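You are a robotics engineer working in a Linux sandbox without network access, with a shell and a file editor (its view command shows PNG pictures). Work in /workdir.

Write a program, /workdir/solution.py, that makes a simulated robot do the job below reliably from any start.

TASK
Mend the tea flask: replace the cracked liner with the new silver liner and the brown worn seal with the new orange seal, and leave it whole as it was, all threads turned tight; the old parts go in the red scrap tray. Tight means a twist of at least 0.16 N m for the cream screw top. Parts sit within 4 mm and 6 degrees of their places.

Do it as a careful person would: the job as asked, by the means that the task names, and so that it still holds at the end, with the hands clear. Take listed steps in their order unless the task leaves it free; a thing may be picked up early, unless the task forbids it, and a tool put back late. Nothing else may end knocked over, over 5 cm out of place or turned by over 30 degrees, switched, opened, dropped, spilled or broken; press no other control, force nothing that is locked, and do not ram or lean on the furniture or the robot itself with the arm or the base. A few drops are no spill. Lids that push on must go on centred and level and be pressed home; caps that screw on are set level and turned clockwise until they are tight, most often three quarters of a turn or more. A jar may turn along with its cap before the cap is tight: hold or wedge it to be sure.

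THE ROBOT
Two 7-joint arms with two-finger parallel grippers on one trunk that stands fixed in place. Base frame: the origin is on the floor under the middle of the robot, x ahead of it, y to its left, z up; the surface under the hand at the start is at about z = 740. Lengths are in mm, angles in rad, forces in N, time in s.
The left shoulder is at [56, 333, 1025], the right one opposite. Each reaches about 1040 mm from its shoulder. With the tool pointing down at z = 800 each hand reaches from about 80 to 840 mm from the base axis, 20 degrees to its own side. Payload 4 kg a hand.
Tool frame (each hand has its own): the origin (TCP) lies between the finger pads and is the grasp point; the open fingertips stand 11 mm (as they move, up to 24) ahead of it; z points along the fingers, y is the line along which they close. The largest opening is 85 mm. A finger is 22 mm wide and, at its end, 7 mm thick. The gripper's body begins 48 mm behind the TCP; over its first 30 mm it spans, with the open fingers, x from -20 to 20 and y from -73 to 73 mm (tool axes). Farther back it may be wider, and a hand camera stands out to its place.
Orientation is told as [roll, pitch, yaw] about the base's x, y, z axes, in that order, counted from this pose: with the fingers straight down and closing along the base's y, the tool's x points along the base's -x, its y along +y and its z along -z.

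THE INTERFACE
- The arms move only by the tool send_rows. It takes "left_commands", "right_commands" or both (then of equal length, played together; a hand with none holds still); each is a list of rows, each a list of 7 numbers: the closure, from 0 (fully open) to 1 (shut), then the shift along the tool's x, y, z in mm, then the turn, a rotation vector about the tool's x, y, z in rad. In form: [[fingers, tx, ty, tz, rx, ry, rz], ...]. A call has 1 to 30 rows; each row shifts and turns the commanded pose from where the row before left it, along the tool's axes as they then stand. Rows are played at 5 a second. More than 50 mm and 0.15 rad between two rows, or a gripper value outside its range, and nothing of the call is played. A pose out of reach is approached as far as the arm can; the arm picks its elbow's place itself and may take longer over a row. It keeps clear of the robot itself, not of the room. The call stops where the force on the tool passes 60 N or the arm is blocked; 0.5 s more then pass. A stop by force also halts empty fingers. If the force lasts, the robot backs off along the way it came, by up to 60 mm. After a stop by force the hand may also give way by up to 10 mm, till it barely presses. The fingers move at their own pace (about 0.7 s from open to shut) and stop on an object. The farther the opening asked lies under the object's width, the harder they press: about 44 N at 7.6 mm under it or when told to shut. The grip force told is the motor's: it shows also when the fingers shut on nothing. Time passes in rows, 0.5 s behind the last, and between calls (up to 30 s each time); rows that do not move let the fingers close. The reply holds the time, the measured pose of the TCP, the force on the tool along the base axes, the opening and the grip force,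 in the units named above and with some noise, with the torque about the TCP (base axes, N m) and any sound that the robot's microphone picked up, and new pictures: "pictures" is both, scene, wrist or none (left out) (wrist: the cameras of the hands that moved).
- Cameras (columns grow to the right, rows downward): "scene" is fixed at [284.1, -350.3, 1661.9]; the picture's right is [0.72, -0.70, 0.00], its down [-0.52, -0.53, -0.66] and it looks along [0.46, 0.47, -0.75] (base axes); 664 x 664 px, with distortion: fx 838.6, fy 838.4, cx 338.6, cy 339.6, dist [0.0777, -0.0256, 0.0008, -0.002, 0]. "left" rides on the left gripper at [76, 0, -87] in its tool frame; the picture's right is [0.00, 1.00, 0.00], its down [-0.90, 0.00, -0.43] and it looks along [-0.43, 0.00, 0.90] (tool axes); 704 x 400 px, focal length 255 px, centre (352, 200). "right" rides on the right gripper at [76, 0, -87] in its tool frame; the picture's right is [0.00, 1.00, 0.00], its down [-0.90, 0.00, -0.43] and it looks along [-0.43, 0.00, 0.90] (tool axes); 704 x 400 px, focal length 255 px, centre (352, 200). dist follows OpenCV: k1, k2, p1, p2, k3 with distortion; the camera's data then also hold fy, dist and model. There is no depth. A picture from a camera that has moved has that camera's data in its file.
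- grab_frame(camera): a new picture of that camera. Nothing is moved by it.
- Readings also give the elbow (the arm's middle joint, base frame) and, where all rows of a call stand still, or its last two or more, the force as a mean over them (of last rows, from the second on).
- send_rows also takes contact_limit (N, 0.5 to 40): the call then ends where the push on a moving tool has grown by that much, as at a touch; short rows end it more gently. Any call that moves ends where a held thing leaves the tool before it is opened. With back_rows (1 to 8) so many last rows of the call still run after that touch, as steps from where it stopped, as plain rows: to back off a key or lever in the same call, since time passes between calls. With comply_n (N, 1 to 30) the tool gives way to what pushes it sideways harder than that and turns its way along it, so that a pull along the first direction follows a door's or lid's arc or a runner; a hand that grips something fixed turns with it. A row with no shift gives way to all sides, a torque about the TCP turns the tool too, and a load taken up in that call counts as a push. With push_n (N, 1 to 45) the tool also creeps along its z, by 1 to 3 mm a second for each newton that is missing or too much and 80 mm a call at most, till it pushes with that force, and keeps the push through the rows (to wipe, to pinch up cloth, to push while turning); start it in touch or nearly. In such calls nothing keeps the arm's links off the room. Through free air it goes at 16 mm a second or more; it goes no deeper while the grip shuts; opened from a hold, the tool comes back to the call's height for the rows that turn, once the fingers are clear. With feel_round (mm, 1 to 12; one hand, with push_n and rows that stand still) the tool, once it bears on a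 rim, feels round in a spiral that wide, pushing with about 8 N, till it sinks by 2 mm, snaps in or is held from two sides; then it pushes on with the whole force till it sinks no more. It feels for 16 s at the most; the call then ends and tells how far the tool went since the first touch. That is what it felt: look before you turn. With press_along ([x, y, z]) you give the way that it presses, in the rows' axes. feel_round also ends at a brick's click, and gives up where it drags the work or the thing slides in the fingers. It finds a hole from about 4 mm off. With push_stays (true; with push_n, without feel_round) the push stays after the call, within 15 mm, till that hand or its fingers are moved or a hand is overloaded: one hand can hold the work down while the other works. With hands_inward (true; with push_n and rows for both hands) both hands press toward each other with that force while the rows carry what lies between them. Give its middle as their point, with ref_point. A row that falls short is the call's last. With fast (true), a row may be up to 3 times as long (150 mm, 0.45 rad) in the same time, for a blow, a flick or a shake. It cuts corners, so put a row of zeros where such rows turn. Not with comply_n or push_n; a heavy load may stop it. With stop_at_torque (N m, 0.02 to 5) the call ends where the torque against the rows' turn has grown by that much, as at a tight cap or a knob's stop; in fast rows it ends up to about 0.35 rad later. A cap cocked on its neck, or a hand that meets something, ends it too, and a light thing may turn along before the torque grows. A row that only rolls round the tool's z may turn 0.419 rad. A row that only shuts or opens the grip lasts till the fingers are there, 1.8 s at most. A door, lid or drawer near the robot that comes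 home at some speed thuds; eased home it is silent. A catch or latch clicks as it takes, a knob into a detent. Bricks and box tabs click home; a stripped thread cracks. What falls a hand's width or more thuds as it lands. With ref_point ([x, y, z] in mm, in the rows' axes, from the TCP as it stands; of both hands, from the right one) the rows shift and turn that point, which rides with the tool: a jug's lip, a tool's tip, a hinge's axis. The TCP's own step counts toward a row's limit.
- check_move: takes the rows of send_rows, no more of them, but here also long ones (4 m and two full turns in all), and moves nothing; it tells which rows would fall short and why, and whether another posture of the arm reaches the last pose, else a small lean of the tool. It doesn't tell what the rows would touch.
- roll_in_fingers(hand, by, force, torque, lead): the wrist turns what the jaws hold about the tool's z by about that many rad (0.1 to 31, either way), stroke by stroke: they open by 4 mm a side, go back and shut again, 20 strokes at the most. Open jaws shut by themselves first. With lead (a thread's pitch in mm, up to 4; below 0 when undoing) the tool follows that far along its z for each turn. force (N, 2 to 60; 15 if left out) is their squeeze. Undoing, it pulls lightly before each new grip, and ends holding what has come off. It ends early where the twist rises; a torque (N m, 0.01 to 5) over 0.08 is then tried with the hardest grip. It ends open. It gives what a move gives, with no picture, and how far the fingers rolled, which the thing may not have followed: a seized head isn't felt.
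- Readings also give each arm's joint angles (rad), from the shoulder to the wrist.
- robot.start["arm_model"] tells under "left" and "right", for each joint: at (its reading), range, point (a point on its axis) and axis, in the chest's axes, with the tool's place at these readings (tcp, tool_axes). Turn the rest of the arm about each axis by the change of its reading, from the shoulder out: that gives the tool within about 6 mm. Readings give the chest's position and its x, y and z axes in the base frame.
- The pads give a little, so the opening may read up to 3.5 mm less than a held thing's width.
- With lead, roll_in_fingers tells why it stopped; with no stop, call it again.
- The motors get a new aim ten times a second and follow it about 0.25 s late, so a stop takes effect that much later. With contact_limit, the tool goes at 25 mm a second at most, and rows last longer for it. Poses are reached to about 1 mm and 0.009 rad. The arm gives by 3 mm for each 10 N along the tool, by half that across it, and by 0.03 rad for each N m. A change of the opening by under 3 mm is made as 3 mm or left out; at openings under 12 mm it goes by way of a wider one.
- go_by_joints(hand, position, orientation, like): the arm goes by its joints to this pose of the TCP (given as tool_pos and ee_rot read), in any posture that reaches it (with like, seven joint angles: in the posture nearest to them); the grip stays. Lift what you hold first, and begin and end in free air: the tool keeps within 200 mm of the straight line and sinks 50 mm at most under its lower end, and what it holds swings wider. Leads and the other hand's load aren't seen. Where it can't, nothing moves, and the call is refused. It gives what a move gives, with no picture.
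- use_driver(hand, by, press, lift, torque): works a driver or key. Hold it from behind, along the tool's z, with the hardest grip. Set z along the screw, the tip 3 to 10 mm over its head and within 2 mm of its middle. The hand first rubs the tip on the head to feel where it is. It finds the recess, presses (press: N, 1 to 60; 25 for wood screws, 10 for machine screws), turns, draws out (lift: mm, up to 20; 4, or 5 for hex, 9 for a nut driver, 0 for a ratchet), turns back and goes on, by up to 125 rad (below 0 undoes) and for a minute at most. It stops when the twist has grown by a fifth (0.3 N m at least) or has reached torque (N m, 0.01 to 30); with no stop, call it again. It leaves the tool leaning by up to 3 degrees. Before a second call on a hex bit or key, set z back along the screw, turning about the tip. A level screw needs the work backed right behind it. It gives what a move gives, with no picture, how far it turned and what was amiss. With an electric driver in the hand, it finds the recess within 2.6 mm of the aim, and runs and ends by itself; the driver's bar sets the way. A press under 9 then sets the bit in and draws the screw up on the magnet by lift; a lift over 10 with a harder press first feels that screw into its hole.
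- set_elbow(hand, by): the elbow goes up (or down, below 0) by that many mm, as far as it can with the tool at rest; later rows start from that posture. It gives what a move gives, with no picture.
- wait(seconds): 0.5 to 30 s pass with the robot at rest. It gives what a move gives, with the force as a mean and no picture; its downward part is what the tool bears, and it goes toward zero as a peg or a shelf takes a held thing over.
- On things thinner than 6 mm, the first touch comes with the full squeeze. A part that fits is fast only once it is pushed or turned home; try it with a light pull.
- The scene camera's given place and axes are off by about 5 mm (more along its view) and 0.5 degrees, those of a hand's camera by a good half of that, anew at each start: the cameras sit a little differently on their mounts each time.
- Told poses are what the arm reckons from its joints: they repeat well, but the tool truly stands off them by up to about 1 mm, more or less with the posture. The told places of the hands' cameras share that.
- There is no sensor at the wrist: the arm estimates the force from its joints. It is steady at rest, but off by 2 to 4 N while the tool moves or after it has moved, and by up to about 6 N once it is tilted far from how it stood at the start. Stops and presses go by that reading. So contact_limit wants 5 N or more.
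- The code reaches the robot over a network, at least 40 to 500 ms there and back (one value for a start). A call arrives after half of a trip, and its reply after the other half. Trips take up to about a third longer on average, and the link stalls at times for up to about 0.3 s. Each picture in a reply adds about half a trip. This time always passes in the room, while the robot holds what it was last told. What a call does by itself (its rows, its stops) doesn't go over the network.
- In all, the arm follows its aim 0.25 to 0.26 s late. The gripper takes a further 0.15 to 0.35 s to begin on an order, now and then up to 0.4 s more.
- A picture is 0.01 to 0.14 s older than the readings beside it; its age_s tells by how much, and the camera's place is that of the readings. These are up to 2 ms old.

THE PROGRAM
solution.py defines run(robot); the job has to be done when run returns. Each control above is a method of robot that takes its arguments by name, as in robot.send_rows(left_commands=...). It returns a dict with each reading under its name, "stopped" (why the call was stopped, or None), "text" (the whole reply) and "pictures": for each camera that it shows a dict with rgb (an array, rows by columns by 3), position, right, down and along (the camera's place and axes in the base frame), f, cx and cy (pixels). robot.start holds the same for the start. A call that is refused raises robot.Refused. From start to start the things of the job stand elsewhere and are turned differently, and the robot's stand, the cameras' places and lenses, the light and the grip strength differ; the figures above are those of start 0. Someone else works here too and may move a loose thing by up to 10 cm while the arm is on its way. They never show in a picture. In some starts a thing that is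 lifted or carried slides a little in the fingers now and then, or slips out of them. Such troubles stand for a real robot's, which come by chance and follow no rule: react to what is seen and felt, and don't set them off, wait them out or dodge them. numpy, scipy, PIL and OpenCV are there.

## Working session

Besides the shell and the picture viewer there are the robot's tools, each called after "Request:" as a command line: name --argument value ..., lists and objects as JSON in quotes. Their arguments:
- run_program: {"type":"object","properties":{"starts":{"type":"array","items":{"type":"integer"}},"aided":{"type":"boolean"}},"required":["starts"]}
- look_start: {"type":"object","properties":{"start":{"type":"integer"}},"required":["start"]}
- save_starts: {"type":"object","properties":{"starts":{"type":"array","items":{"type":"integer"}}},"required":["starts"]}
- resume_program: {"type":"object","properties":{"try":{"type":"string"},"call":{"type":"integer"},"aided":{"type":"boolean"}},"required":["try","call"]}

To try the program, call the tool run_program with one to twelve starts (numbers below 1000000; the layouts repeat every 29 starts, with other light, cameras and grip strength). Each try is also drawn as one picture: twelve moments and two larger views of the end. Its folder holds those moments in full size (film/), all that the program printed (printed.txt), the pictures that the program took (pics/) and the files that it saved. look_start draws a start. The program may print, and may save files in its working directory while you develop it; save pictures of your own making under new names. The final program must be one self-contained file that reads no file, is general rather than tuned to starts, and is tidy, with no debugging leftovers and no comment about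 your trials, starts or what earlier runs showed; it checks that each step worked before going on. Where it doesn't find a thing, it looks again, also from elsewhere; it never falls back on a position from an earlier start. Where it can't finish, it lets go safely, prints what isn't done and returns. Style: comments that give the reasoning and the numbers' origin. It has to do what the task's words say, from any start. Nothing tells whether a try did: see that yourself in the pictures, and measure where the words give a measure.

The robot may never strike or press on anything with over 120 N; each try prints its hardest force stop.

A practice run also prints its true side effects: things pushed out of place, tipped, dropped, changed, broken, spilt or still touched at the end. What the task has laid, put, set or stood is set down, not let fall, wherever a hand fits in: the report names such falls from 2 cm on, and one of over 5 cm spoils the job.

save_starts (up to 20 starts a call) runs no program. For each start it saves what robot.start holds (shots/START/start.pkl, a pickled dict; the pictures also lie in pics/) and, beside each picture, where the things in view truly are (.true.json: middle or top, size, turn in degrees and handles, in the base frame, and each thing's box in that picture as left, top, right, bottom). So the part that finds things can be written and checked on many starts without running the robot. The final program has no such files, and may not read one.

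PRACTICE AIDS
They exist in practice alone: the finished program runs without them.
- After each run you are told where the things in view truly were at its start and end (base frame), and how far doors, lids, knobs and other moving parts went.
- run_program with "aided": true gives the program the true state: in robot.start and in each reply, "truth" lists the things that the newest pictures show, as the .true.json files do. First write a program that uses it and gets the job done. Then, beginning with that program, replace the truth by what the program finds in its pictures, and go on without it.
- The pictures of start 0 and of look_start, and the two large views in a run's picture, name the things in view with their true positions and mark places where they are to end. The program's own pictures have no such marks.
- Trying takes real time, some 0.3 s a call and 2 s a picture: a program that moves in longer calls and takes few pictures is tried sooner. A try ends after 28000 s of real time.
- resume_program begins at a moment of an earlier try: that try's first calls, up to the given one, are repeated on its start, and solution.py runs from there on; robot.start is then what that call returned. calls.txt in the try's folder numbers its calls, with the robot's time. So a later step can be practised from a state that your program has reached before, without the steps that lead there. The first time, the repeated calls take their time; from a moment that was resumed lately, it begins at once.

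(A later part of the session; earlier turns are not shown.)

```bash
cd /workdir; cat src/s1_head.py src/s3_hand.py
```

```text
"""Mend the tea flask: new liner and seal in, old ones into the scrap tray.

Lengths are in mm, angles in rad, forces in N, all in the base frame unless said otherwise.
"""
import copy
import math
from contextlib import suppress
from dataclasses import dataclass, replace
from functools import cached_property

import cv2
import numpy as np
from scipy.ndimage import maximum_filter1d
from scipy.spatial.transform import Rotation

UP = np.array([0.0, 0.0, 1.0])
DOWN = np.diag([-1.0, 1.0, -1.0])    # tool axes at roll = pitch = yaw = 0
TABLE = 740.0                        # given with the task
BOARD = TABLE + 9.0                  # the grey board that the job is laid out on
TRAY_FLOOR, TRAY_RIM = 4.0, 30.0     # over the tray's underside


def norm(v):
    return float(np.linalg.norm(v))


def heading(angle):
    return np.stack([np.cos(angle), np.sin(angle), np.zeros_like(angle)], axis=-1)


def bearing(v):
    return np.arctan2(v[..., 1], v[..., 0])


def wrap(angle):
    return (angle + math.pi) % math.tau - math.pi


def apart(a, b):
    """Distance as seen from above."""
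    return np.linalg.norm(a[..., :2] - b[..., :2], axis=-1)


def every(*lists):
    """All combinations of the lists' entries, as one flat array for each list."""
    return [a.ravel() for a in np.meshgrid(*lists, indexing="ij")]


def grid(centre, reach, step):
    """A level square of points around centre, as rows by columns by 3."""
    line = step * np.arange(-(reach // step), reach // step + 1)
    return centre + np.dstack([*np.meshgrid(line, line, indexing="ij"), np.zeros((len(line),) * 2)])


class Lost(Exception):
    """A thing is not to be found, from wherever the hand looks."""


class Trouble(Exception):
    """A step did not work out, and may be tried again."""


class NoWay(Trouble):
    """No pose of the hand does what is wanted."""


class Slipped(Trouble):
    """The held thing has left the fingers."""


@dataclass(frozen=True)
class Pose:
    """A tool pose with level jaws, or an array of them. face is the bearing of the camera's side
    of the hand, and tilt leans the fingers from straight down toward that side."""
    p: np.ndarray
    face: float
    tilt: float = 0.0

    @property
    def axes(self):
        return tool_axes(self.face, self.tilt)

    def __getitem__(self, index):
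        return Pose(self.p[index], self.face[index], self.tilt[index])

    def moved(self, shift):
        return replace(self, p=self.p + shift)

    def at_height(self, z):
        return self.moved((z - self.p[..., 2:]) * UP)


def tool_axes(face, tilt):
    """The tool's x, y and z as columns; face and tilt may be arrays."""
    cf, sf, ct, st = np.broadcast_arrays(np.cos(face), np.sin(face), np.cos(tilt), np.sin(tilt))
    rows = [[cf * ct, sf, cf * st], [sf * ct, -cf, sf * st], [st, 0 * st, -ct]]
    return np.moveaxis(np.array(rows), (0, 1), (-2, -1))


# ---------------------------------------------------------------- arms

# From robot.start["arm_model"]: the shoulders, the links, and the limits of the wrist's joints.
SHOULDER = {"left": np.array([60.0, 330.0, 1025.0]), "right": np.array([60.0, -330.0, 1025.0])}
UPPER_ARM, FOREARM, WRIST_TO_TCP = 421.0, 314.0, 309.5
FOLDED, STRETCHED = 260.0, 722.0     # shoulder to wrist, some 15 mm inside the elbow's range
WRIST_BEND, WRIST_ROLL = 2.04, 3.05
ACROSS = 1.05                        # swung farther inward than this, an arm may meet the trunk
REST = [0.0] * 6                     # a row that doesn't move


def posture(side, pose):
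    """The elbow-up joint angles for a pose, and their strain: 0 where the arm takes the pose with
    ease, 1 at the border of what it can do."""
    axes = pose.axes
    wrist = pose.p - WRIST_TO_TCP * axes[..., 2] - SHOULDER[side]
    span = np.linalg.norm(wrist, axis=-1)
    d = np.clip(span, FOLDED, STRETCHED)
    swing = bearing(wrist)
    elbow = np.arccos((d * d - UPPER_ARM ** 2 - FOREARM ** 2) / (2 * UPPER_ARM * FOREARM))
    lift = np.arccos(wrist[..., 2] / span) - np.arcsin(FOREARM * np.sin(elbow) / d)
    forearm = tool_axes(swing, math.pi - lift - elbow) * (-1, -1, 1)
    m = np.swapaxes(forearm, -1, -2) @ (axes * (-1, -1, 1))
    first, last = np.arctan2(m[..., 1, 2], m[..., 0, 2]), np.arctan2(m[..., 2, 1], -m[..., 2, 0])
    bend = np.arccos(np.clip(m[..., 2, 2], -1, 1))
    if side == "left":
        angles = [-swing, lift, 0 * swing, elbow, first, bend, last]
    else:
        # The right hand points across the table, which it does best with its wrist bent backward.
        angles = [swing, lift, 0 * swing, elbow, wrap(math.pi - first), -bend, wrap(math.pi - last)]
    # The rolls strain less than their limit says: the arm eases them by swinging its elbow.
    roll = np.maximum(np.abs(angles[4]), np.abs(angles[6]))
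    strain = np.max([(span - STRETCHED) / 60 + 1, (FOLDED - span) / 60 + 1, (bend - WRIST_BEND) / 0.4 + 1.1,
                     (roll - WRIST_ROLL) / 1.2 + 0.8, (angles[0] - ACROSS) / 0.4 + 1, 0 * span], axis=0)
    return np.stack(angles, axis=-1), strain


def gripper_balls(opening):
    """The hand, its camera and the wrist as balls: x, y, z in the tool frame, and radius."""
    half, tip = opening / 2, finger_length(opening)
    finger = np.array([(0, half + 3, tip - 11, 11), (0, half + 8, tip - 28, 13),
                       (0, half + 14, tip - 48, 20), (0, half / 2 + 31, -62, 21)])
    body = [(0, 0, -70, 22), (0, 0, -105, 44), (0, 0, -155, 46), (0, 0, -210, 50), (0, 0, -265, 52),
            (0, 0, -320, 55), (80, 0, -98, 34), (58, 0, -180, 42)]
    return np.vstack([finger, finger * (1, -1, 1, 1), body])


class Hand:
    """One arm with its gripper and camera."""

    def __init__(self, robot, side):
        self.robot, self.side = robot, side
        self.reading = robot.start
        self.closure = 1 - min(self.opening / 85, 1)
        self.face = bearing(self.axes[:, 0])
        self.mount = np.zeros(6)

    @property
    def p(self):
        return np.array(self.reading[self.side + "_tool_pos"], float)

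    @property
    def axes(self):
        return Rotation.from_euler("xyz", self.reading[self.side + "_ee_rot"]).as_matrix() @ DOWN

    @property
    def opening(self):
        return self.reading[self.side + "_gripper_width"]

    @property
    def joints(self):
        return self.reading[self.side + "_joint angles"]

    @property
    def pull(self):
        return -self.reading[self.side + "_contact_force"][2]

    @property
    def flipped(self):
        """In passing its straight position the left wrist may turn over. It then has little room
        to roll."""
        return self.side == "left" and self.joints[5] < 0 and abs(self.joints[4]) > math.pi / 2

    @property
    def pose(self):
        """The measured pose, its face counted on from the last one asked for."""
        axes = self.axes
        face = self.face + wrap(bearing(axes[:, 1]) + math.pi / 2 - self.face)
        return Pose(self.p, face, math.atan2(axes[2, 0], -axes[2, 2]))

    @property
    def balls(self):
        balls = gripper_balls(self.opening)
        return np.c_[self.p + balls[:, :3] @ self.axes.T, balls[:, 3]]

    def outward(self, points):
        """The face that twists the wrist least at these points."""
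        return bearing(points - SHOULDER[self.side])

    def strain(self, pose):
        return posture(self.side, pose)[1]

    def call(self, control, **arguments):
        """Use one of the robot's controls. Returns why it stopped early, if it did."""
        try:
            self.reading = getattr(self.robot, control)(**arguments)
        except self.robot.Refused as refusal:
            raise Trouble(f"{control} was refused: {refusal}") from refusal
        stopped = self.reading["stopped"]
        if stopped and "left the tool" in stopped:
            raise Slipped(stopped)
        return stopped

    def send(self, rows, **options):
        for i in range(0, len(rows), 30):
            batch = [[self.closure, *map(float, row)] for row in rows[i:i + 30]]
            stopped = self.call("send_rows", **{self.side + "_commands": batch}, **options)
            if stopped:
                return stopped
        return None

    def rows(self, path, step):
        """Rows from the measured pose through the poses of path, and one at rest to settle."""
        p, axes, rows = self.p, self.axes, []
        for pose in path:
            turn = Rotation.from_matrix(axes.T @ pose.axes).as_rotvec()
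            count = max(1, math.ceil(norm(pose.p - p) / step), math.ceil(norm(turn) / 0.14))
            for _ in range(count):
                rows.append([*(axes.T @ (pose.p - p) / count), *(turn / count)])
                axes = axes @ Rotation.from_rotvec(turn / count).as_matrix()
            p = pose.p
        self.face = path[-1].face
        return rows + [REST]

    def go(self, *path, step=38.0):
        stopped = self.send(self.rows(path, step))
        if stopped:
            raise Trouble(f"the {self.side} hand was stopped: {stopped}")
        if norm(self.p - path[-1].p) > 10:
            raise Trouble(f"the {self.side} hand fell short of its aim")

    def rise(self, by, step=20.0):
        self.go(self.pose.moved(by * UP), step=step)

    def feel(self, pose, limit=6.0):
        """Move toward pose till something is touched; True if so. The force reading wanders by
        up to 4 N, so a touch counts only when a second push gets no farther."""
        while self.send(self.rows([pose], 5.0), contact_limit=limit):
            touch = self.p
            if not self.send(self.rows([pose], 2.5), contact_limit=6.0):
                break
            if norm(self.p - touch) < 1.5:
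                return True
        return False

    def jaws(self, opening):
        closure = 1 - min(opening / 85, 1)
        if closure != self.closure or abs(opening - self.opening) > 3:
            self.closure = closure
            self.send([REST])

    def roll(self, by, **options):
        """Turn what the jaws hold. One call lasts a minute at most, which is about two turns."""
        for _ in range(3):
            stopped = self.call("roll_in_fingers", hand=self.side, by=by, **options)
            by -= self.reading["fingers rolled"]
            if stopped or abs(by) < 0.5:
                break
        # The last joint tells which way round the wrist is wound now.
        self.face = self.outward(self.p) - self.joints[6]

    def lift_elbow(self):
        """Turning the tool swings the elbow aside, till the wrist runs out of range."""
        if abs(self.joints[2]) > 0.6:
            self.call("set_elbow", hand=self.side, by=300)

    def unwind(self, pose, ready_for=None):
        """Go to pose by the joints, into the posture that suits it or the pose ready_for. Both
        ends must be in free air."""
        orientation = Rotation.from_matrix(pose.axes @ DOWN).as_euler("xyz")
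        self.call("go_by_joints", hand=self.side, position=pose.p.tolist(), orientation=orientation.tolist(),
                  like=posture(self.side, ready_for or pose)[0].tolist())
        self.face = pose.face

    def shoot(self):
        """A picture, with the pose and the opening that it was taken at."""
        return self.robot.grab_frame(camera=self.side)["pictures"][self.side], self.p, self.axes, self.opening

    def view(self, picture, p, axes, opening):
        return View(picture, self.mount).without(p + gripper_blocks(opening) @ axes.T)


# ---------------------------------------------------------------- ways over the table

CLEARANCE = 14.0                     # the arm cuts corners by up to 10 mm


def headroom(probes, discs, poses, margin):
    """For each pose, the least TCP height at which the probes (balls in the tool frame) stay
    margin clear of the discs (upright cylinders: x, y, radius, top)."""
    heights = []
    r = probes[:, 3:]
    for p, axes in zip(poses.p, poses.axes):
        q = probes[:, :3] @ axes.T
        near = discs[apart(discs, p) - discs[:, 2] < (np.hypot(q[:, 0], q[:, 1]) + r[:, 0]).max() + margin]
        gap = np.maximum(apart((p + q)[:, None], near) - near[:, 2] - margin, 0)
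        need = near[:, 3] + margin + np.sqrt(np.maximum(r * r - gap * gap, 0)) - q[:, 2:]
        heights.append(need[gap <= r].max(initial=0.0))
    return np.array(heights)


def effort(hand, poses, rise):
    """How awkward the poses are, and the way in to them from rise above with less tilt. Over 20
    they can't be taken."""
    way_in = replace(poses.moved(rise * UP), tilt=np.minimum(poses.tilt, 0.9))
    strain = np.maximum(hand.strain(poses), hand.strain(way_in))
    twist = np.abs(poses.face - hand.outward(poses.p))
    return 20 * (strain > 0.92) + 4 * np.maximum(strain - 0.4, 0) + (0.3 + poses.tilt ** 2) * twist + np.abs(poses.tilt)


def easiest(hand, poses, costs, probes, discs, rise=75.0):
    """The index of the pose that is easiest to take and leaves room around the hand."""
    costs = costs + effort(hand, poses, rise)
    shortlist = np.argsort(costs)[:300]
    short = poses[shortlist]
    tight, snug = (headroom(probes, discs, short, margin) - short.p[:, 2] for margin in (3, 22))
    costs = costs[shortlist] + np.clip(2 * tight, 0, 20) + 0.7 * (snug > 0)
    if costs.min() >= 20:
        raise NoWay(f"the {hand.side} hand has no way to get there")
    return shortlist[costs.argmin()]


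def route(hand, goal, probes, discs, inland, cruise):
    """Poses that lead over and around the discs to goal, or to as low above it as is clear.

    A load stays low and inland, so that it comes to no harm if it slips. An empty hand rises
    toward the height cruise, clear of whatever may have been moved."""
    start = hand.pose
    turn = max(abs(goal.face - start.face), abs(goal.tilt - start.tilt))

    def by_way_of(via):
        corners = np.array([start.p, via, goal.p])
        marks = np.r_[0, np.cumsum(apart(corners[1:], corners[:-1]) + 1e-3)]
        t = np.linspace(0, 1, 3 * math.ceil(max(marks[2] / 34, turn / 0.12)) + 1)
        done, to_go = t * marks[2], (1 - t) * marks[2]
        path = Pose(np.array([np.interp(done, marks, c) for c in corners.T]).T,
                    start.face + t * (goal.face - start.face), start.tilt + t * (goal.tilt - start.tilt))
        need = headroom(probes, discs, path, CLEARANCE)
        z = np.max([maximum_filter1d(need, 7, mode="nearest"), start.p[2] - 2.5 * done, goal.p[2] - 2.5 * to_go,
                    np.minimum(cruise, np.minimum(start.p[2] + 1.5 * done, goal.p[2] + 1.5 * to_go))], axis=0)
        path = path.at_height(z[:, None])[::3]
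        cost = marks[2] + 1e4 * max(hand.strain(path).max() - 0.92, 0)
        if not cruise:
            cost += marks[2] * np.mean((z - TABLE)[::3] / 40 + np.maximum(130 - inland(path.p), 0) / 30)
        return cost, [path[i] for i in range(len(path.p))] + [goal.at_height(max(goal.p[2], need[-1]))]

    middle = (start.p + goal.p) / 2
    vias = grid(middle, 240, 80).reshape(-1, 3) if apart(start.p, goal.p) > 40 else [middle]
    return min(map(by_way_of, vias), key=lambda way: way[0])[1]
```

```bash
cd /workdir; cat src/s2_vision.py
```

```text
# ---------------------------------------------------------------- shapes

@dataclass(frozen=True)
class Shape:
    """A turned thing: outlines as (radius, height) corners from the foot up, and bore rims."""
    outlines: list
    bores: list
    mirror: bool = False
    above: float = -1.0              # edges below this height are not looked for

    @cached_property
    def height(self):
        return max(outline[-1][1] for outline in self.outlines)

    @cached_property
    def radius(self):
        return max(r for outline in self.outlines for r, _ in outline)

    def plus(self, other, at):
        """This shape with another one on the same axis, its foot at the given height."""
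        *outlines, bores = ([(r, h + at) for r, h in corners] for corners in (*other.outlines, other.bores))
        return Shape(self.outlines + outlines, self.bores + bores)

    def radius_at(self, h):
        return np.max([np.interp(h, *np.transpose(o)[::-1], left=0, right=0) for o in self.outlines], axis=0)

    def rest(self, axis):
        """The height of its middle over the ground that it rests on with this axis."""
        return max(r * norm(axis[:2]) + (self.height / 2 - h) * axis[2]
                   for outline in self.outlines for r, h in [(0, 0), *outline])

    def slices(self, foot, axis):
        """Centres and radii of cross sections, close enough together to stand for the solid."""
        h = np.linspace(0, self.height, math.ceil(self.height / 14) + 1)
        radii = np.max([self.radius_at(h + d) for d in (-4, 0, 4)], axis=0)
        return foot + np.outer(h, axis), np.where(radii > 0, radii, self.radius)

    def rings(self, foot, axis, grow=0.0):
        """Ten points round each cross section."""
        centres, radii = self.slices(foot, axis)
        a = np.linspace(0, math.tau, 10, endpoint=False)
        circle = np.c_[np.cos(a), np.sin(a)] @ np.linalg.svd([axis])[2][1:]
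        return centres[:, None] + (radii + grow)[:, None, None] * circle

    def hides(self, points, eye):
        """Which points the shape hides from eye, all in the shape's own frame."""
        rays = (eye - points) / np.linalg.norm(eye - points, axis=1, keepdims=True)
        march = points[:, None] + rays[:, None] * np.geomspace(1.5, 200, 18)[:, None]
        return (np.hypot(march[..., 0], march[..., 1]) < self.radius_at(march[..., 2]) - 0.4).any(axis=1)

    def edges(self, foot, axis, eye, spacing=4.0):
        """Points and tangents of the creases and silhouettes that are seen from eye."""
        level = (eye - foot) @ axis
        out = eye - foot - level * axis + 1e-6
        away = norm(out)
        frame = np.array([out / away, np.cross(axis, out / away), axis])
        points, tangents = [], []
        for r, h in sum(self.outlines, self.bores):
            a = np.linspace(0, math.tau, max(12, int(math.tau * r / spacing)), endpoint=False)
            points.append(np.c_[r * np.cos(a), r * np.sin(a), np.full_like(a, h)])
            tangents.append(np.c_[-np.sin(a), np.cos(a), np.zeros_like(a)])
        for outline in self.outlines:
            for (r0, h0), (r1, h1) in zip(outline, outline[1:]):
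                if h1 - h0 < 2 * spacing:
                    continue
                # The sight lines touch a cone where they touch its section at the eye's level.
                touch = (r0 + (r1 - r0) * (level - h0) / (h1 - h0)) / away
                if abs(touch) >= 1:
                    continue
                angles = [math.acos(touch), -math.acos(touch)]
                if self.mirror and r0 == r1 and abs(axis[2]) < 0.3:
                    # A lying mirror shows the table at its sides, up to a sharp horizon.
                    angles += [bearing(frame @ UP) / 2 + side * math.pi / 4 for side in (-1, 1)]
                for a in angles:
                    line = segment(r0 * heading(a) + h0 * UP, r1 * heading(a) + h1 * UP, spacing)
                    points.append(line[0])
                    tangents.append(line[1])
        points, tangents = np.vstack(points), np.vstack(tangents)
        seen = ~self.hides(points, np.array([away, 0.0, level])) & (points[:, 2] > self.above)
        return foot + points[seen] @ frame, tangents[seen] @ frame


def segment(a, b, spacing):
    """Points and tangents between two ends."""
    a, b = np.array(a, float), np.array(b, float)
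    t = np.linspace(0, 1, int(norm(b - a) / spacing) + 2)[1:-1, None]
    return a + t * (b - a), np.tile((b - a) / norm(b - a), (len(t), 1))


def joined(segments):
    return tuple(np.vstack(column) for column in zip(*segments))


# The parts as measured in calibrated pictures.
BODY = Shape([[(47, 0), (47, 107)], [(45.4, 107), (45.4, 125)]], [(41, 125)])
LINER = Shape([[(37.8, 13), (37.8, 110), (21.2, 130.5), (21.2, 160)]], [(15.75, 160)], mirror=True)
COLLAR = Shape([[(44.9, 1.7), (27.6, 14.8), (27.6, 28)]], [(22, 28)])
SEAL = Shape([[(25.55, 0), (25.55, 14)]], [(15.2, 14)])
TOP = Shape([[(50.6, 0), (50.6, 18), (33.1, 38), (33.1, 63.4)], [(24, 63.4), (24, 85)],
             [(18.45, 85.7), (18.45, 97)]], [])
CUP = Shape([[(29, 0), (29, 43.2), (26.2, 46.2)]], [])
# The handle is a bent tube; its middle line as (distance from the flask's axis, height).
HANDLE, HANDLE_RADIUS = [(50, 98), (78, 98), (87, 89), (87, 30), (78, 21), (50, 21)], 7.0
HANDLE_ROOM = Shape([[(24, 0), (24, 105)]], [])


# ---------------------------------------------------------------- pictures

def finger_length(opening):
    """How far the fingertips stand ahead of the TCP: they swing forward as the jaws shut."""
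    return float(np.interp(opening, [14, 41, 51, 58, 66, 85], [24, 22.6, 21, 19.5, 17.5, 11]))


def gripper_blocks(opening):
    """Convex blocks, in the tool frame, that hold what the hand's camera sees of its own hand."""
    half, tip = opening / 2, finger_length(opening)
    blocks = [[(x, y, z) for x in (-30, 30) for y in (-45, 45) for z in (-60, -75)]]
    for s in (-1, 1):
        pad = (half - 1, tip + 1), (half + 9, tip + 1), (half - 1, tip - 40), (half + 19, tip - 40)
        links = (half, tip - 40), (half + 19, tip - 38), (half + 36, -52), (min(half, 10), -60)
        blocks.append([(x, s * y, z) for x in (-12, 12) for y, z in pad])
        blocks.append([(x, s * y, z) for x in (-20, 20) for y, z in links])
    return np.array(blocks, float)


class View:
    """A hand camera's picture, with the edge field that shapes are matched against."""

    def __init__(self, picture, mount):
        self.rgb = picture["rgb"]
        self.f, self.centre = picture["f"], np.array([picture["cx"], picture["cy"]]) - 0.5
        self.told_eye = np.array(picture["position"], float)
        self.told_axes = np.array([picture["right"], picture["down"], picture["along"]], float)
        self.remount(mount)
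        self.open = np.pad(np.ones(np.array(self.rgb.shape[:2]) - 4, bool), 2)
        # The square root evens out the contrast of dark and bright parts.
        image = cv2.GaussianBlur(np.sqrt(self.rgb.astype(np.float32)), (0, 0), 0.7)
        gx = cv2.Scharr(image, cv2.CV_32F, 1, 0, scale=1 / 32)
        gy = cv2.Scharr(image, cv2.CV_32F, 0, 1, scale=1 / 32)
        self.tensor = np.dstack([(gx * gx).sum(2), (gx * gy).sum(2), (gy * gy).sum(2)])
        xx, xy, yy = np.moveaxis(self.tensor, 2, 0)
        # Most of a picture is plain, so the median gradient is the grain.
        self.grain = 4 * float(np.median(xx + yy)) + 1e-3
        # Edge direction as a doubled angle, of length 1 on any clear edge and 0 on plain ground.
        field = np.dstack([xx - yy, 2 * xy]) / (xx + yy + 3 * self.grain)[..., None]
        self.field = cv2.GaussianBlur(field, (0, 0), 0.8)
        # Hue as log(red / green), log(green / blue) and log(green). The room is nearly grey, so the
        # median of these is the colour cast and the exposure.
        logs = np.log(cv2.GaussianBlur(self.rgb.astype(np.float32), (0, 0), 1.0) + 3)
        hue = np.dstack([logs[..., :2] - logs[..., 1:], logs[..., 1]])
        self.hue = hue - np.median(hue, axis=(0, 1))

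    def remount(self, mount):
        """Correct the told camera pose by a shift and a turn in the camera's own axes."""
        self.eye = self.told_eye + mount[:3] @ self.told_axes
        self.axes = Rotation.from_rotvec(mount[3:]).as_matrix() @ self.told_axes

    def without(self, blocks):
        """This view with the given convex blocks of points masked out."""
        mask = np.zeros(self.open.shape, np.uint8)
        for block in blocks:
            if ((block - self.eye) @ self.axes[2]).min() > 5:
                cv2.fillConvexPoly(mask, cv2.convexHull(self.project(block).round().astype(np.int32)), 1)
        view = copy.copy(self)
        view.open = self.open & (cv2.dilate(mask, np.ones((5, 5), np.uint8)) == 0)
        return view

    def blurred(self, pixels):
        """This view with wider edges, for a search in coarse steps."""
        view = copy.copy(self)
        view.field = cv2.GaussianBlur(self.field, (0, 0), pixels)
        return view

    def project(self, points):
        q = (points - self.eye) @ self.axes.T
        return self.centre + self.f * q[..., :2] / np.maximum(q[..., 2:], 1.0)

    def lookup(self, pixels):
        """Nearest pixel indices, and which of them are open to view."""
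        column = np.clip(pixels[..., 0].round(), 0, self.open.shape[1] - 1).astype(int)
        row = np.clip(pixels[..., 1].round(), 0, self.open.shape[0] - 1).astype(int)
        return row, column, self.open[row, column]

    def hue_at(self, points):
        row, column, seen = self.lookup(self.project(points))
        return self.hue[row, column], seen

    def normals(self, points, tangents):
        along = self.project(points + 0.5 * tangents) - self.project(points - 0.5 * tangents)
        along /= np.linalg.norm(along, axis=-1, keepdims=True) + 1e-9
        return np.stack([-along[..., 1], along[..., 0]], axis=-1)

    def agreement(self, points, tangents, shifts=np.zeros((1, 3))):
        """For each shift of the model's edges: the share of them that the picture's edges run
        along, and the share that is in view."""
        n = self.normals(points, tangents)
        doubled = np.c_[n[:, 0] ** 2 - n[:, 1] ** 2, 2 * n[:, 0] * n[:, 1]].astype(np.float32)
        row, column, seen = self.lookup(self.project(points + shifts[:, None]))
        match = np.einsum("spk,pk,sp->s", self.field[row, column], doubled, seen)
        return match / max(len(points), 1), seen.sum(1) / max(len(points), 1)

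    def snap(self, points, tangents, reach):
        """Search along each model edge's normal for the real edge, to a fraction of a pixel."""
        pixels, n = self.project(points), self.normals(points, tangents)
        steps = np.arange(-math.ceil(reach) - 1, math.ceil(reach) + 1.01, 0.5)
        line = (pixels[:, None] + n[:, None] * steps[:, None]).astype(np.float32)
        xx, xy, yy = np.moveaxis(cv2.remap(self.tensor, line[..., 0], line[..., 1], cv2.INTER_CUBIC), 2, 0)
        across = xx * n[:, :1] ** 2 + 2 * xy * n[:, :1] * n[:, 1:] + yy * n[:, 1:] ** 2
        before, here, after = across[:, :-2], across[:, 1:-1], across[:, 2:]
        peak = (here >= before) & (here > after) & (here > 0.75 * (xx + yy)[:, 1:-1])
        worth = peak * here / (np.abs(here) + 3 * self.grain) * np.exp(-0.5 * (steps[1:-1] / reach) ** 2)
        best = np.arange(len(points)), worth.argmax(1)
        bend = np.minimum(before[best] - 2 * here[best] + after[best], -1e-9)
        offset = steps[1:-1][best[1]] + np.clip(0.25 * (before[best] - after[best]) / bend, -0.5, 0.5)
        weight = worth[best] * (worth[best] > 0.15) * self.lookup(pixels)[2]
        return pixels + n * offset[:, None], n, weight


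def score(match, seen):
    """The matching share of the edges in view. A thing that is mostly hidden can't score high."""
    return match / np.maximum(seen, 0.6)


def rate(views, shape, foot, axis):
    return float(score(*np.sum([view.agreement(*shape.edges(foot, axis, view.eye)) for view in views], axis=0))[0])


def scan(views, shape, feet, axis):
    """The score of the shape with its foot at each of the given places."""
    patches = np.unique(feet[:, :2] // 130, axis=0, return_inverse=True)[1].ravel()
    sums = np.zeros((2, len(feet)))
    # The outline changes little within a patch, so one model serves the whole of it.
    for patch in range(patches.max() + 1):
        here = patches == patch
        middle = feet[here].mean(0)
        for view in views:
            sums[:, here] += view.agreement(*shape.edges(middle, axis, view.eye, shape.radius / 4), feet[here] - middle)
    return score(*sums)


def fit(views, edges, pose_of, start, spread, reaches=(4, 3, 2, 1.5, 1.2)):
    """Fit pose_of(parameters) = (foot, axis) so that edges(foot, axis, eye, spacing) lie on those
    in the views. spread says how far each parameter may be expected from its start value."""
    start, spread = np.array(start, float), np.array(spread, float)
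    x = start.copy()
    for reach in reaches:
        foot, axis = pose_of(x)
        matches = []
        for view in views:
            points, tangents = edges(foot, axis, view.eye, 2.0)
            matches.append((view, points - foot, *view.snap(points, tangents, reach)))

        def misfit(y):
            foot_y, axis_y = pose_of(y)
            turn = np.cross(axis, axis_y)
            errors = [((view.project(foot_y + p + np.cross(turn, p)) - found) * n).sum(1)
                      for view, p, found, n, _ in matches]
            return np.concatenate(errors)

        weight = np.concatenate([m[4] for m in matches])
        for _ in range(3):
            e = misfit(x)
            jacobian = np.array([(misfit(x + d) - e) / 0.01 for d in np.diag(0.01 * spread)]).T
            w = weight / (1 + (e / (0.4 * reach)) ** 2)
            step = np.linalg.solve(jacobian.T @ (jacobian * w[:, None]) + np.eye(len(x)),
                                   -jacobian.T @ (w * e) - (x - start) / spread)
            x = x + step * spread
    return x


def settle(views, shape, foot, axis, shift, lean):
    """Refine a pose whose place is good to shift (x, y, z) and whose axis is good to lean."""
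    middle = foot + axis * shape.height / 2
    across = np.linalg.svd([axis])[2][1:]

    def pose_of(x):
        leant = (axis + x[3:] @ across) / norm(axis + x[3:] @ across)
        return middle + x[:3] - leant * shape.height / 2, leant

    return pose_of(fit(views, shape.edges, pose_of, np.zeros(5), [*shift, lean, lean]))


def find_mount(picture, tcp, axes):
    """How the camera truly sits, from where it sees the wide open fingertips. They are about as
    far from it as the work is, so the small tilt that they can't tell hardly matters."""
    # The pad's back edge and tip, and the finger's rounded end and outer edge, in the tool frame.
    outline = [((-10.6, 42.6, -20), (-10.6, 42.6, 6)), ((-8, 42.6, 9.6), (7, 42.6, 9.6)),
               ((11, 43.5, 6.3), (11, 49, 6.3)), ((11, 49.1, -2), (11, 49.1, 5))]
    points, tangents = joined(segment(*np.array(ends) * (1, s, 1), 0.7) for ends in outline for s in (-1, 1))
    points, tangents = tcp + points @ axes.T, tangents @ axes.T
    view = View(picture, np.zeros(6))
    shifts = np.mgrid[-12:13, -12:13, -14:15].reshape(3, -1).T * (1, 1, 2)
    rough = shifts[view.agreement(points[::3], tangents[::3], -shifts @ view.axes)[0].argmax()]

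    def pose_of(mount):
        view.remount(mount)
        return tcp, UP

    return fit([view], lambda *_: (points, tangents), pose_of, [*rough, 0, 0, 0],
               [4, 4, 8, 1e-4, 1e-4, 0.005], reaches=(3, 2, 1.5))


def find_handle(views, shape, foot):
    """The bearing at which a handle on the flask matches the pictures best."""
    bearings, scores = np.radians(np.arange(-180.0, 180, 2)), []
    for angle in bearings:
        corners = [r * heading(angle) + h * UP for r, h in HANDLE]
        middle, tangents = joined(segment(a, b, 3.0) for a, b in zip(corners, corners[1:]))
        sums = np.zeros((2, 1))
        for view in views:
            aside = np.cross(tangents, foot + middle - view.eye)
            aside *= HANDLE_RADIUS / (np.linalg.norm(aside, axis=1, keepdims=True) + 1e-9)
            points = np.vstack([middle + aside, middle - aside])
            shown = ~shape.hides(points, view.eye - foot)
            sums += shown.mean() * np.array(view.agreement(foot + points[shown], np.vstack([tangents] * 2)[shown]))
        scores.append(score(*sums)[0])
    return bearings[np.argmax(scores)]
```

```bash
cd /workdir; cat src/s4_world.py
```

```text
# ---------------------------------------------------------------- the things on the table

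# The limits lie about halfway between each colour's hue and its nearest neighbour's.
def is_orange(hue):
    return (hue[..., 0] > 0.3) & (hue[..., 1] > 0.25)


def is_red(hue):
    return (hue[..., 0] > 0.33) & (hue[..., 1] < 0.25)


def is_teal(hue):
    return hue[..., 0] < -0.2


def is_black(hue):
    return hue[..., 2] < -0.35


def is_brown(hue):
    return (hue[..., 0] > 0.09) & ~is_orange(hue) & (hue[..., 1] > 0.03)


@dataclass(frozen=True)
class Grip:
    """A way to hold a part."""
    height: float                    # of the fingertips over its foot; lying, of the TCP along it
    width: float                     # what the jaws read when they hold it
    opening: float                   # of the jaws before and after
    aside: float = 0.0               # of the TCP from the part's axis, along the jaws
    squashes: bool = False           # the part loses its shape in this grip
    tilts: tuple = (0.0, 0.1, 0.2, 0.3, 0.4, 0.5, 0.6, 0.7, 0.8, 0.9)

    def poses(self, part, faces, tilts):
        if not part.upright:
            # The camera faces the part's upper end, so that pitching the hand up stands it up.
            faces = faces + wrap(bearing(part.axis) - faces)
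            return Pose(np.tile(part.foot + self.height * part.axis, (len(faces), 1)), faces, tilts)
        # A tilted finger, 22 mm wide, reaches lowest with its corner.
        height = self.height + finger_length(self.width) * np.cos(tilts) + 11 * np.sin(tilts)
        return Pose(part.foot + np.outer(height, part.axis) + self.aside * heading(faces - math.pi / 2), faces, tilts)


@dataclass(eq=False)
class Part:
    name: str
    shape: Shape
    grip: Grip
    lying_grip: Grip = None
    flask_grip: Grip = None          # needed instead to take it off the flask or to put it on
    seat: float = 0.0                # height of its foot in the whole flask
    proud: float = 0.0               # how far over that seat it stands till it is pressed or screwed
    press: float = 6.0               # the push that puts it in its seat
    sure: float = 0.4                # the score from which a match is this part
    colour: object = None            # a test that the hue of its upper end passes
    handle: float = None             # the bearing of its handle, if it has one
    foot: np.ndarray = None          # None while it is in the hand or its place isn't known
    axis: np.ndarray = None

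    @property
    def middle(self):
        return self.foot + self.axis * self.shape.height / 2

    @property
    def upright(self):
        # Standing half on the board's edge leans a part by 0.2 rad at the most.
        return self.axis[2] > math.cos(0.45)

    def stands_at(self, place, within=6.0):
        return self.foot is not None and apart(place, self.foot) < within

    @property
    def solids(self):
        """The shapes that fill its room, each with its foot and axis."""
        solids = [(self.shape, self.foot, self.axis)]
        if self.handle is not None:
            solids.append((HANDLE_ROOM, self.foot + 71 * heading(self.handle), self.axis))
        return solids

    @property
    def discs(self):
        slices = [shape.slices(foot, axis) for shape, foot, axis in self.solids]
        return np.vstack([np.c_[c[:, :2], r, c[:, 2] + r * norm(self.axis[:2])] for c, r in slices])

    @property
    def blocks(self):
        """Convex blocks that hold it, to mask it out of a picture."""
        rings = [shape.rings(foot, axis, grow=4.0) for shape, foot, axis in self.solids]
        return [block for r in rings for block in np.concatenate([r[:-1], r[1:]], axis=1)]


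@dataclass(frozen=True)
class Rectangle:
    centre: np.ndarray
    yaw: float                       # of its first side
    size: tuple

    def at(self, u, v):
        return self.centre + u * heading(self.yaw) + v * heading(self.yaw + math.pi / 2)

    def sides(self):
        u, v = np.array(self.size) / 2
        corners = [self.at(-u, -v), self.at(u, -v), self.at(u, v), self.at(-u, v)]
        return list(zip(corners, corners[1:] + corners[:1]))

    def inset(self, points):
        """How far inside it the points lie; below 0 outside."""
        u, v = ((points - self.centre) @ heading(self.yaw + turn) for turn in (0, math.pi / 2))
        return np.minimum(self.size[0] / 2 - np.abs(u), self.size[1] / 2 - np.abs(v))


MAP_STEP = 5.0
MAP = grid(np.array([600.0, 150.0, 0.0]), 800, MAP_STEP)[60:-60]     # all that the arms can reach


def best_rectangle(evidence, size, yaws, rim=0.0):
    """Where on the map a rectangle holds the most evidence, less that in a rim around it."""
    cells = grid(np.zeros(3), math.hypot(*size) / 2 + 1.5 * rim + MAP_STEP, MAP_STEP)
    found = []
    for yaw in yaws:
        inset = Rectangle(np.zeros(3), yaw, size).inset(cells)
        inside = np.clip(inset / MAP_STEP + 0.5, 0, 1)
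        kernel = inside / inside.sum()
        if rim:
            around = (inset > -rim) - inside
            kernel -= around / around.sum()
        response = cv2.filter2D(evidence.astype(np.float32), -1, kernel, borderType=cv2.BORDER_CONSTANT)
        found.append((response.max(), Rectangle(MAP.reshape(-1, 3)[response.argmax()], yaw, size)))
    return max(found, key=lambda item: item[0])


def find_board(views):
    """The board is bluer than the table around it. Its first side points away from the robot."""
    hues, seen = zip(*(view.hue_at(MAP + BOARD * UP) for view in views))
    blue = -np.array(hues)[..., :2].sum(-1)
    seen = np.array(seen) & (np.abs(blue) < 0.25)        # strong colours are things on top
    contrast, board = best_rectangle((blue * seen).sum(0) / np.maximum(seen.sum(0), 1), (280, 800),
                                     np.radians(np.arange(-30, 30.1, 0.5)), rim=30)
    return board if contrast > 0.04 else None


def find_tray(views, known=None):
    """The tray stands where both its floor and its rim are seen red, whatever the viewpoint."""
    red, seen = np.zeros((2, *MAP.shape[:2]), bool)
    for view in views:
        (low, low_seen), (high, high_seen) = (view.hue_at(MAP + z * UP) for z in (BOARD, BOARD + TRAY_RIM))
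        red |= is_red(low) & is_red(high) & low_seen & high_seen
        seen |= low_seen & high_seen
    evidence = 2.0 * red - seen
    share, tray = best_rectangle(evidence, (210, 140), np.radians(np.arange(0, 180, 2)))
    if share < 0.3 or known and share < evidence[known.inset(MAP) > 0].mean() + 0.1:
        return known
    return tray


def table_edge(views, start, way):
    """How far from start the table reaches along way: up to the first long straight edge."""
    steps = np.arange(30.0, 500.0, 2.0)
    line = segment(*(start + side * 140 * np.cross(UP, way) for side in (-1, 1)), 4.0)
    scores = score(*np.sum([view.agreement(*line, np.outer(steps, way)) for view in views], axis=0))
    return steps[np.argmax(scores > max(0.3, 0.6 * scores.max()))] if scores.max() > 0.3 else steps[-1]


class Bench:
    """What is known of the table and of the things on it."""

    def __init__(self, views, board, tray):
        self.board, self.tray = board, tray
        front = board.at(-140, 0) + TABLE * UP
        self.near = front[0] - table_edge(views, front, heading(math.pi))
        corner = np.array([self.near + 150, board.at(0, 400)[1], TABLE])
        self.left = corner[1] + table_edge(views, corner, heading(math.pi / 2))
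        self.things = []             # the flask and the parts that are loose on the table

    def on_ground(self, points):
        """The points, brought to the height of the table, the board or the tray's floor."""
        z = np.where(self.board.inset(points) > 0, BOARD, TABLE)
        under_tray = BOARD if self.board.inset(self.tray.centre) > 0 else TABLE
        z = np.where(self.tray.inset(points) > 0, under_tray + TRAY_FLOOR, z)
        return points * (1, 1, 0) + z[..., None] * UP

    def inland(self, points):
        """Distance from the table's edges and from the leaflet behind the board."""
        behind = (points - self.board.at(140, 0)) @ heading(self.board.yaw)
        return np.minimum(np.minimum(points[..., 0] - self.near, self.left - points[..., 1]), -behind)

    def flat(self, points):
        """The radius of the level ground around each point."""
        return np.min([self.inland(points), np.abs(self.board.inset(points)), np.abs(self.tray.inset(points))], axis=0)

    def others(self, part):
        return [thing for thing in self.things if thing is not part and thing.foot is not None]

    def discs(self, without=None):
        """The obstacles as upright cylinders: x, y, radius and the height of the top."""
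        discs = [thing.discs for thing in self.others(without)]
        for a, b in self.tray.sides():
            discs.append([(*p[:2], 4, BOARD + TRAY_RIM) for p in np.linspace(a, b, 11)[1:]])
        # The leaflet, 265 mm high, leans back from the left part of the board's far edge and rises
        # 2 mm for each one. Very wide cylinders make the steps of that slope.
        discs.append([(*self.board.at(140 + depth + 4000, 280)[:2], 4000, TABLE + 2 * depth + 25)
                      for depth in range(0, 121, 12)])
        return np.vstack(discs)

    def unexplained(self, view, part):
        """The view with all the known things masked out but the part."""
        blocks = [block for thing in self.others(part) for block in thing.blocks]
        for rectangle, top in ((self.board, BOARD), (self.tray, BOARD + TRAY_RIM)):
            for a, b in rectangle.sides():
                posts = np.linspace(a, b, 9)[:, None] + np.outer((TABLE, top), UP)
                blocks += list(np.concatenate([posts[:-1], posts[1:]], axis=1))
        return view.without(blocks)

    def lacks(self, part, view):
        """Whether the view shows the part's place without the part, give or take 6 mm."""
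        shifts = grid(np.zeros(3), 6, 2).reshape(-1, 3)
        match, seen = self.unexplained(view, part).agreement(*part.shape.edges(part.foot, part.axis, view.eye), shifts)
        return seen.min() > 0.2 and (match / seen).max() < 0.5 * part.sure

    def places(self, part, centre, reach, step):
        """Points of the ground around centre that the part's middle could be over."""
        points = grid(centre, reach, step).reshape(-1, 3)
        free = (self.inland(points) > 0) & (apart(points, SHOULDER["left"]) < 950)
        for thing in self.others(part):
            free &= apart(points, thing.middle) > 0.7 * (thing.shape.radius + part.shape.radius)
        return self.on_ground(points[free])

    def sight(self, part, views, centre, reach, axes, ruled_out=()):
        """The best match for the part on the ground around centre, with about one of the axes:
        its score, foot and axis."""
        shape = part.shape
        views = [self.unexplained(view, part) for view in views]
        distance = min(view.eye[2] for view in views) - TABLE - shape.height / 2
        guesses = []
        for axis in axes:
            step = distance / (90 if abs(axis[2]) > 0.9 else 50)         # 3 and 5 pixels
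            places = self.places(part, centre, reach, step)
            for place in ruled_out:
                places = places[apart(places, place) > 25]
            if len(places):
                feet = places + shape.rest(axis) * UP - axis * shape.height / 2
                wide = [view.blurred(0.3 * step * view.f / distance) for view in views]
                scores = scan(wide, shape, feet, axis) * painted(part, views, feet, axis)
                guesses.append((scores.max(), feet[scores.argmax()], axis))
        found = [(0.0, None, None)]
        for _, foot, axis in sorted(guesses, key=lambda guess: -guess[0])[:4]:
            level = self.flat(foot) > shape.radius and abs(axis[2]) > 0.9
            foot, axis = settle(views, shape, foot, axis, (4, 4, 0.3 if level else 3), 0.003 if level else 0.08)
            found.append((rate(views, shape, foot, axis) * painted(part, views, foot[None], axis)[0], foot, axis))
        return max(found, key=lambda item: item[0])


def painted(part, views, feet, axis):
    """1 for the feet at which the part's upper end shows its colour, less where it doesn't."""
    if part.colour is None:
        return np.ones(len(feet))
    rings = part.shape.rings(np.zeros(3), axis, grow=-5.0)
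    ring = rings[-1] if axis[2] > -0.5 else rings[0]
    right, seen = np.zeros((2, len(feet)))
    for view in views:
        hue, shown = view.hue_at(feet[:, None] + ring)
        right += (part.colour(hue) & shown).sum(1)
        seen += shown.sum(1)
    return np.clip(0.3 + 1.4 * right / np.maximum(seen, 1), 0, 1)
```

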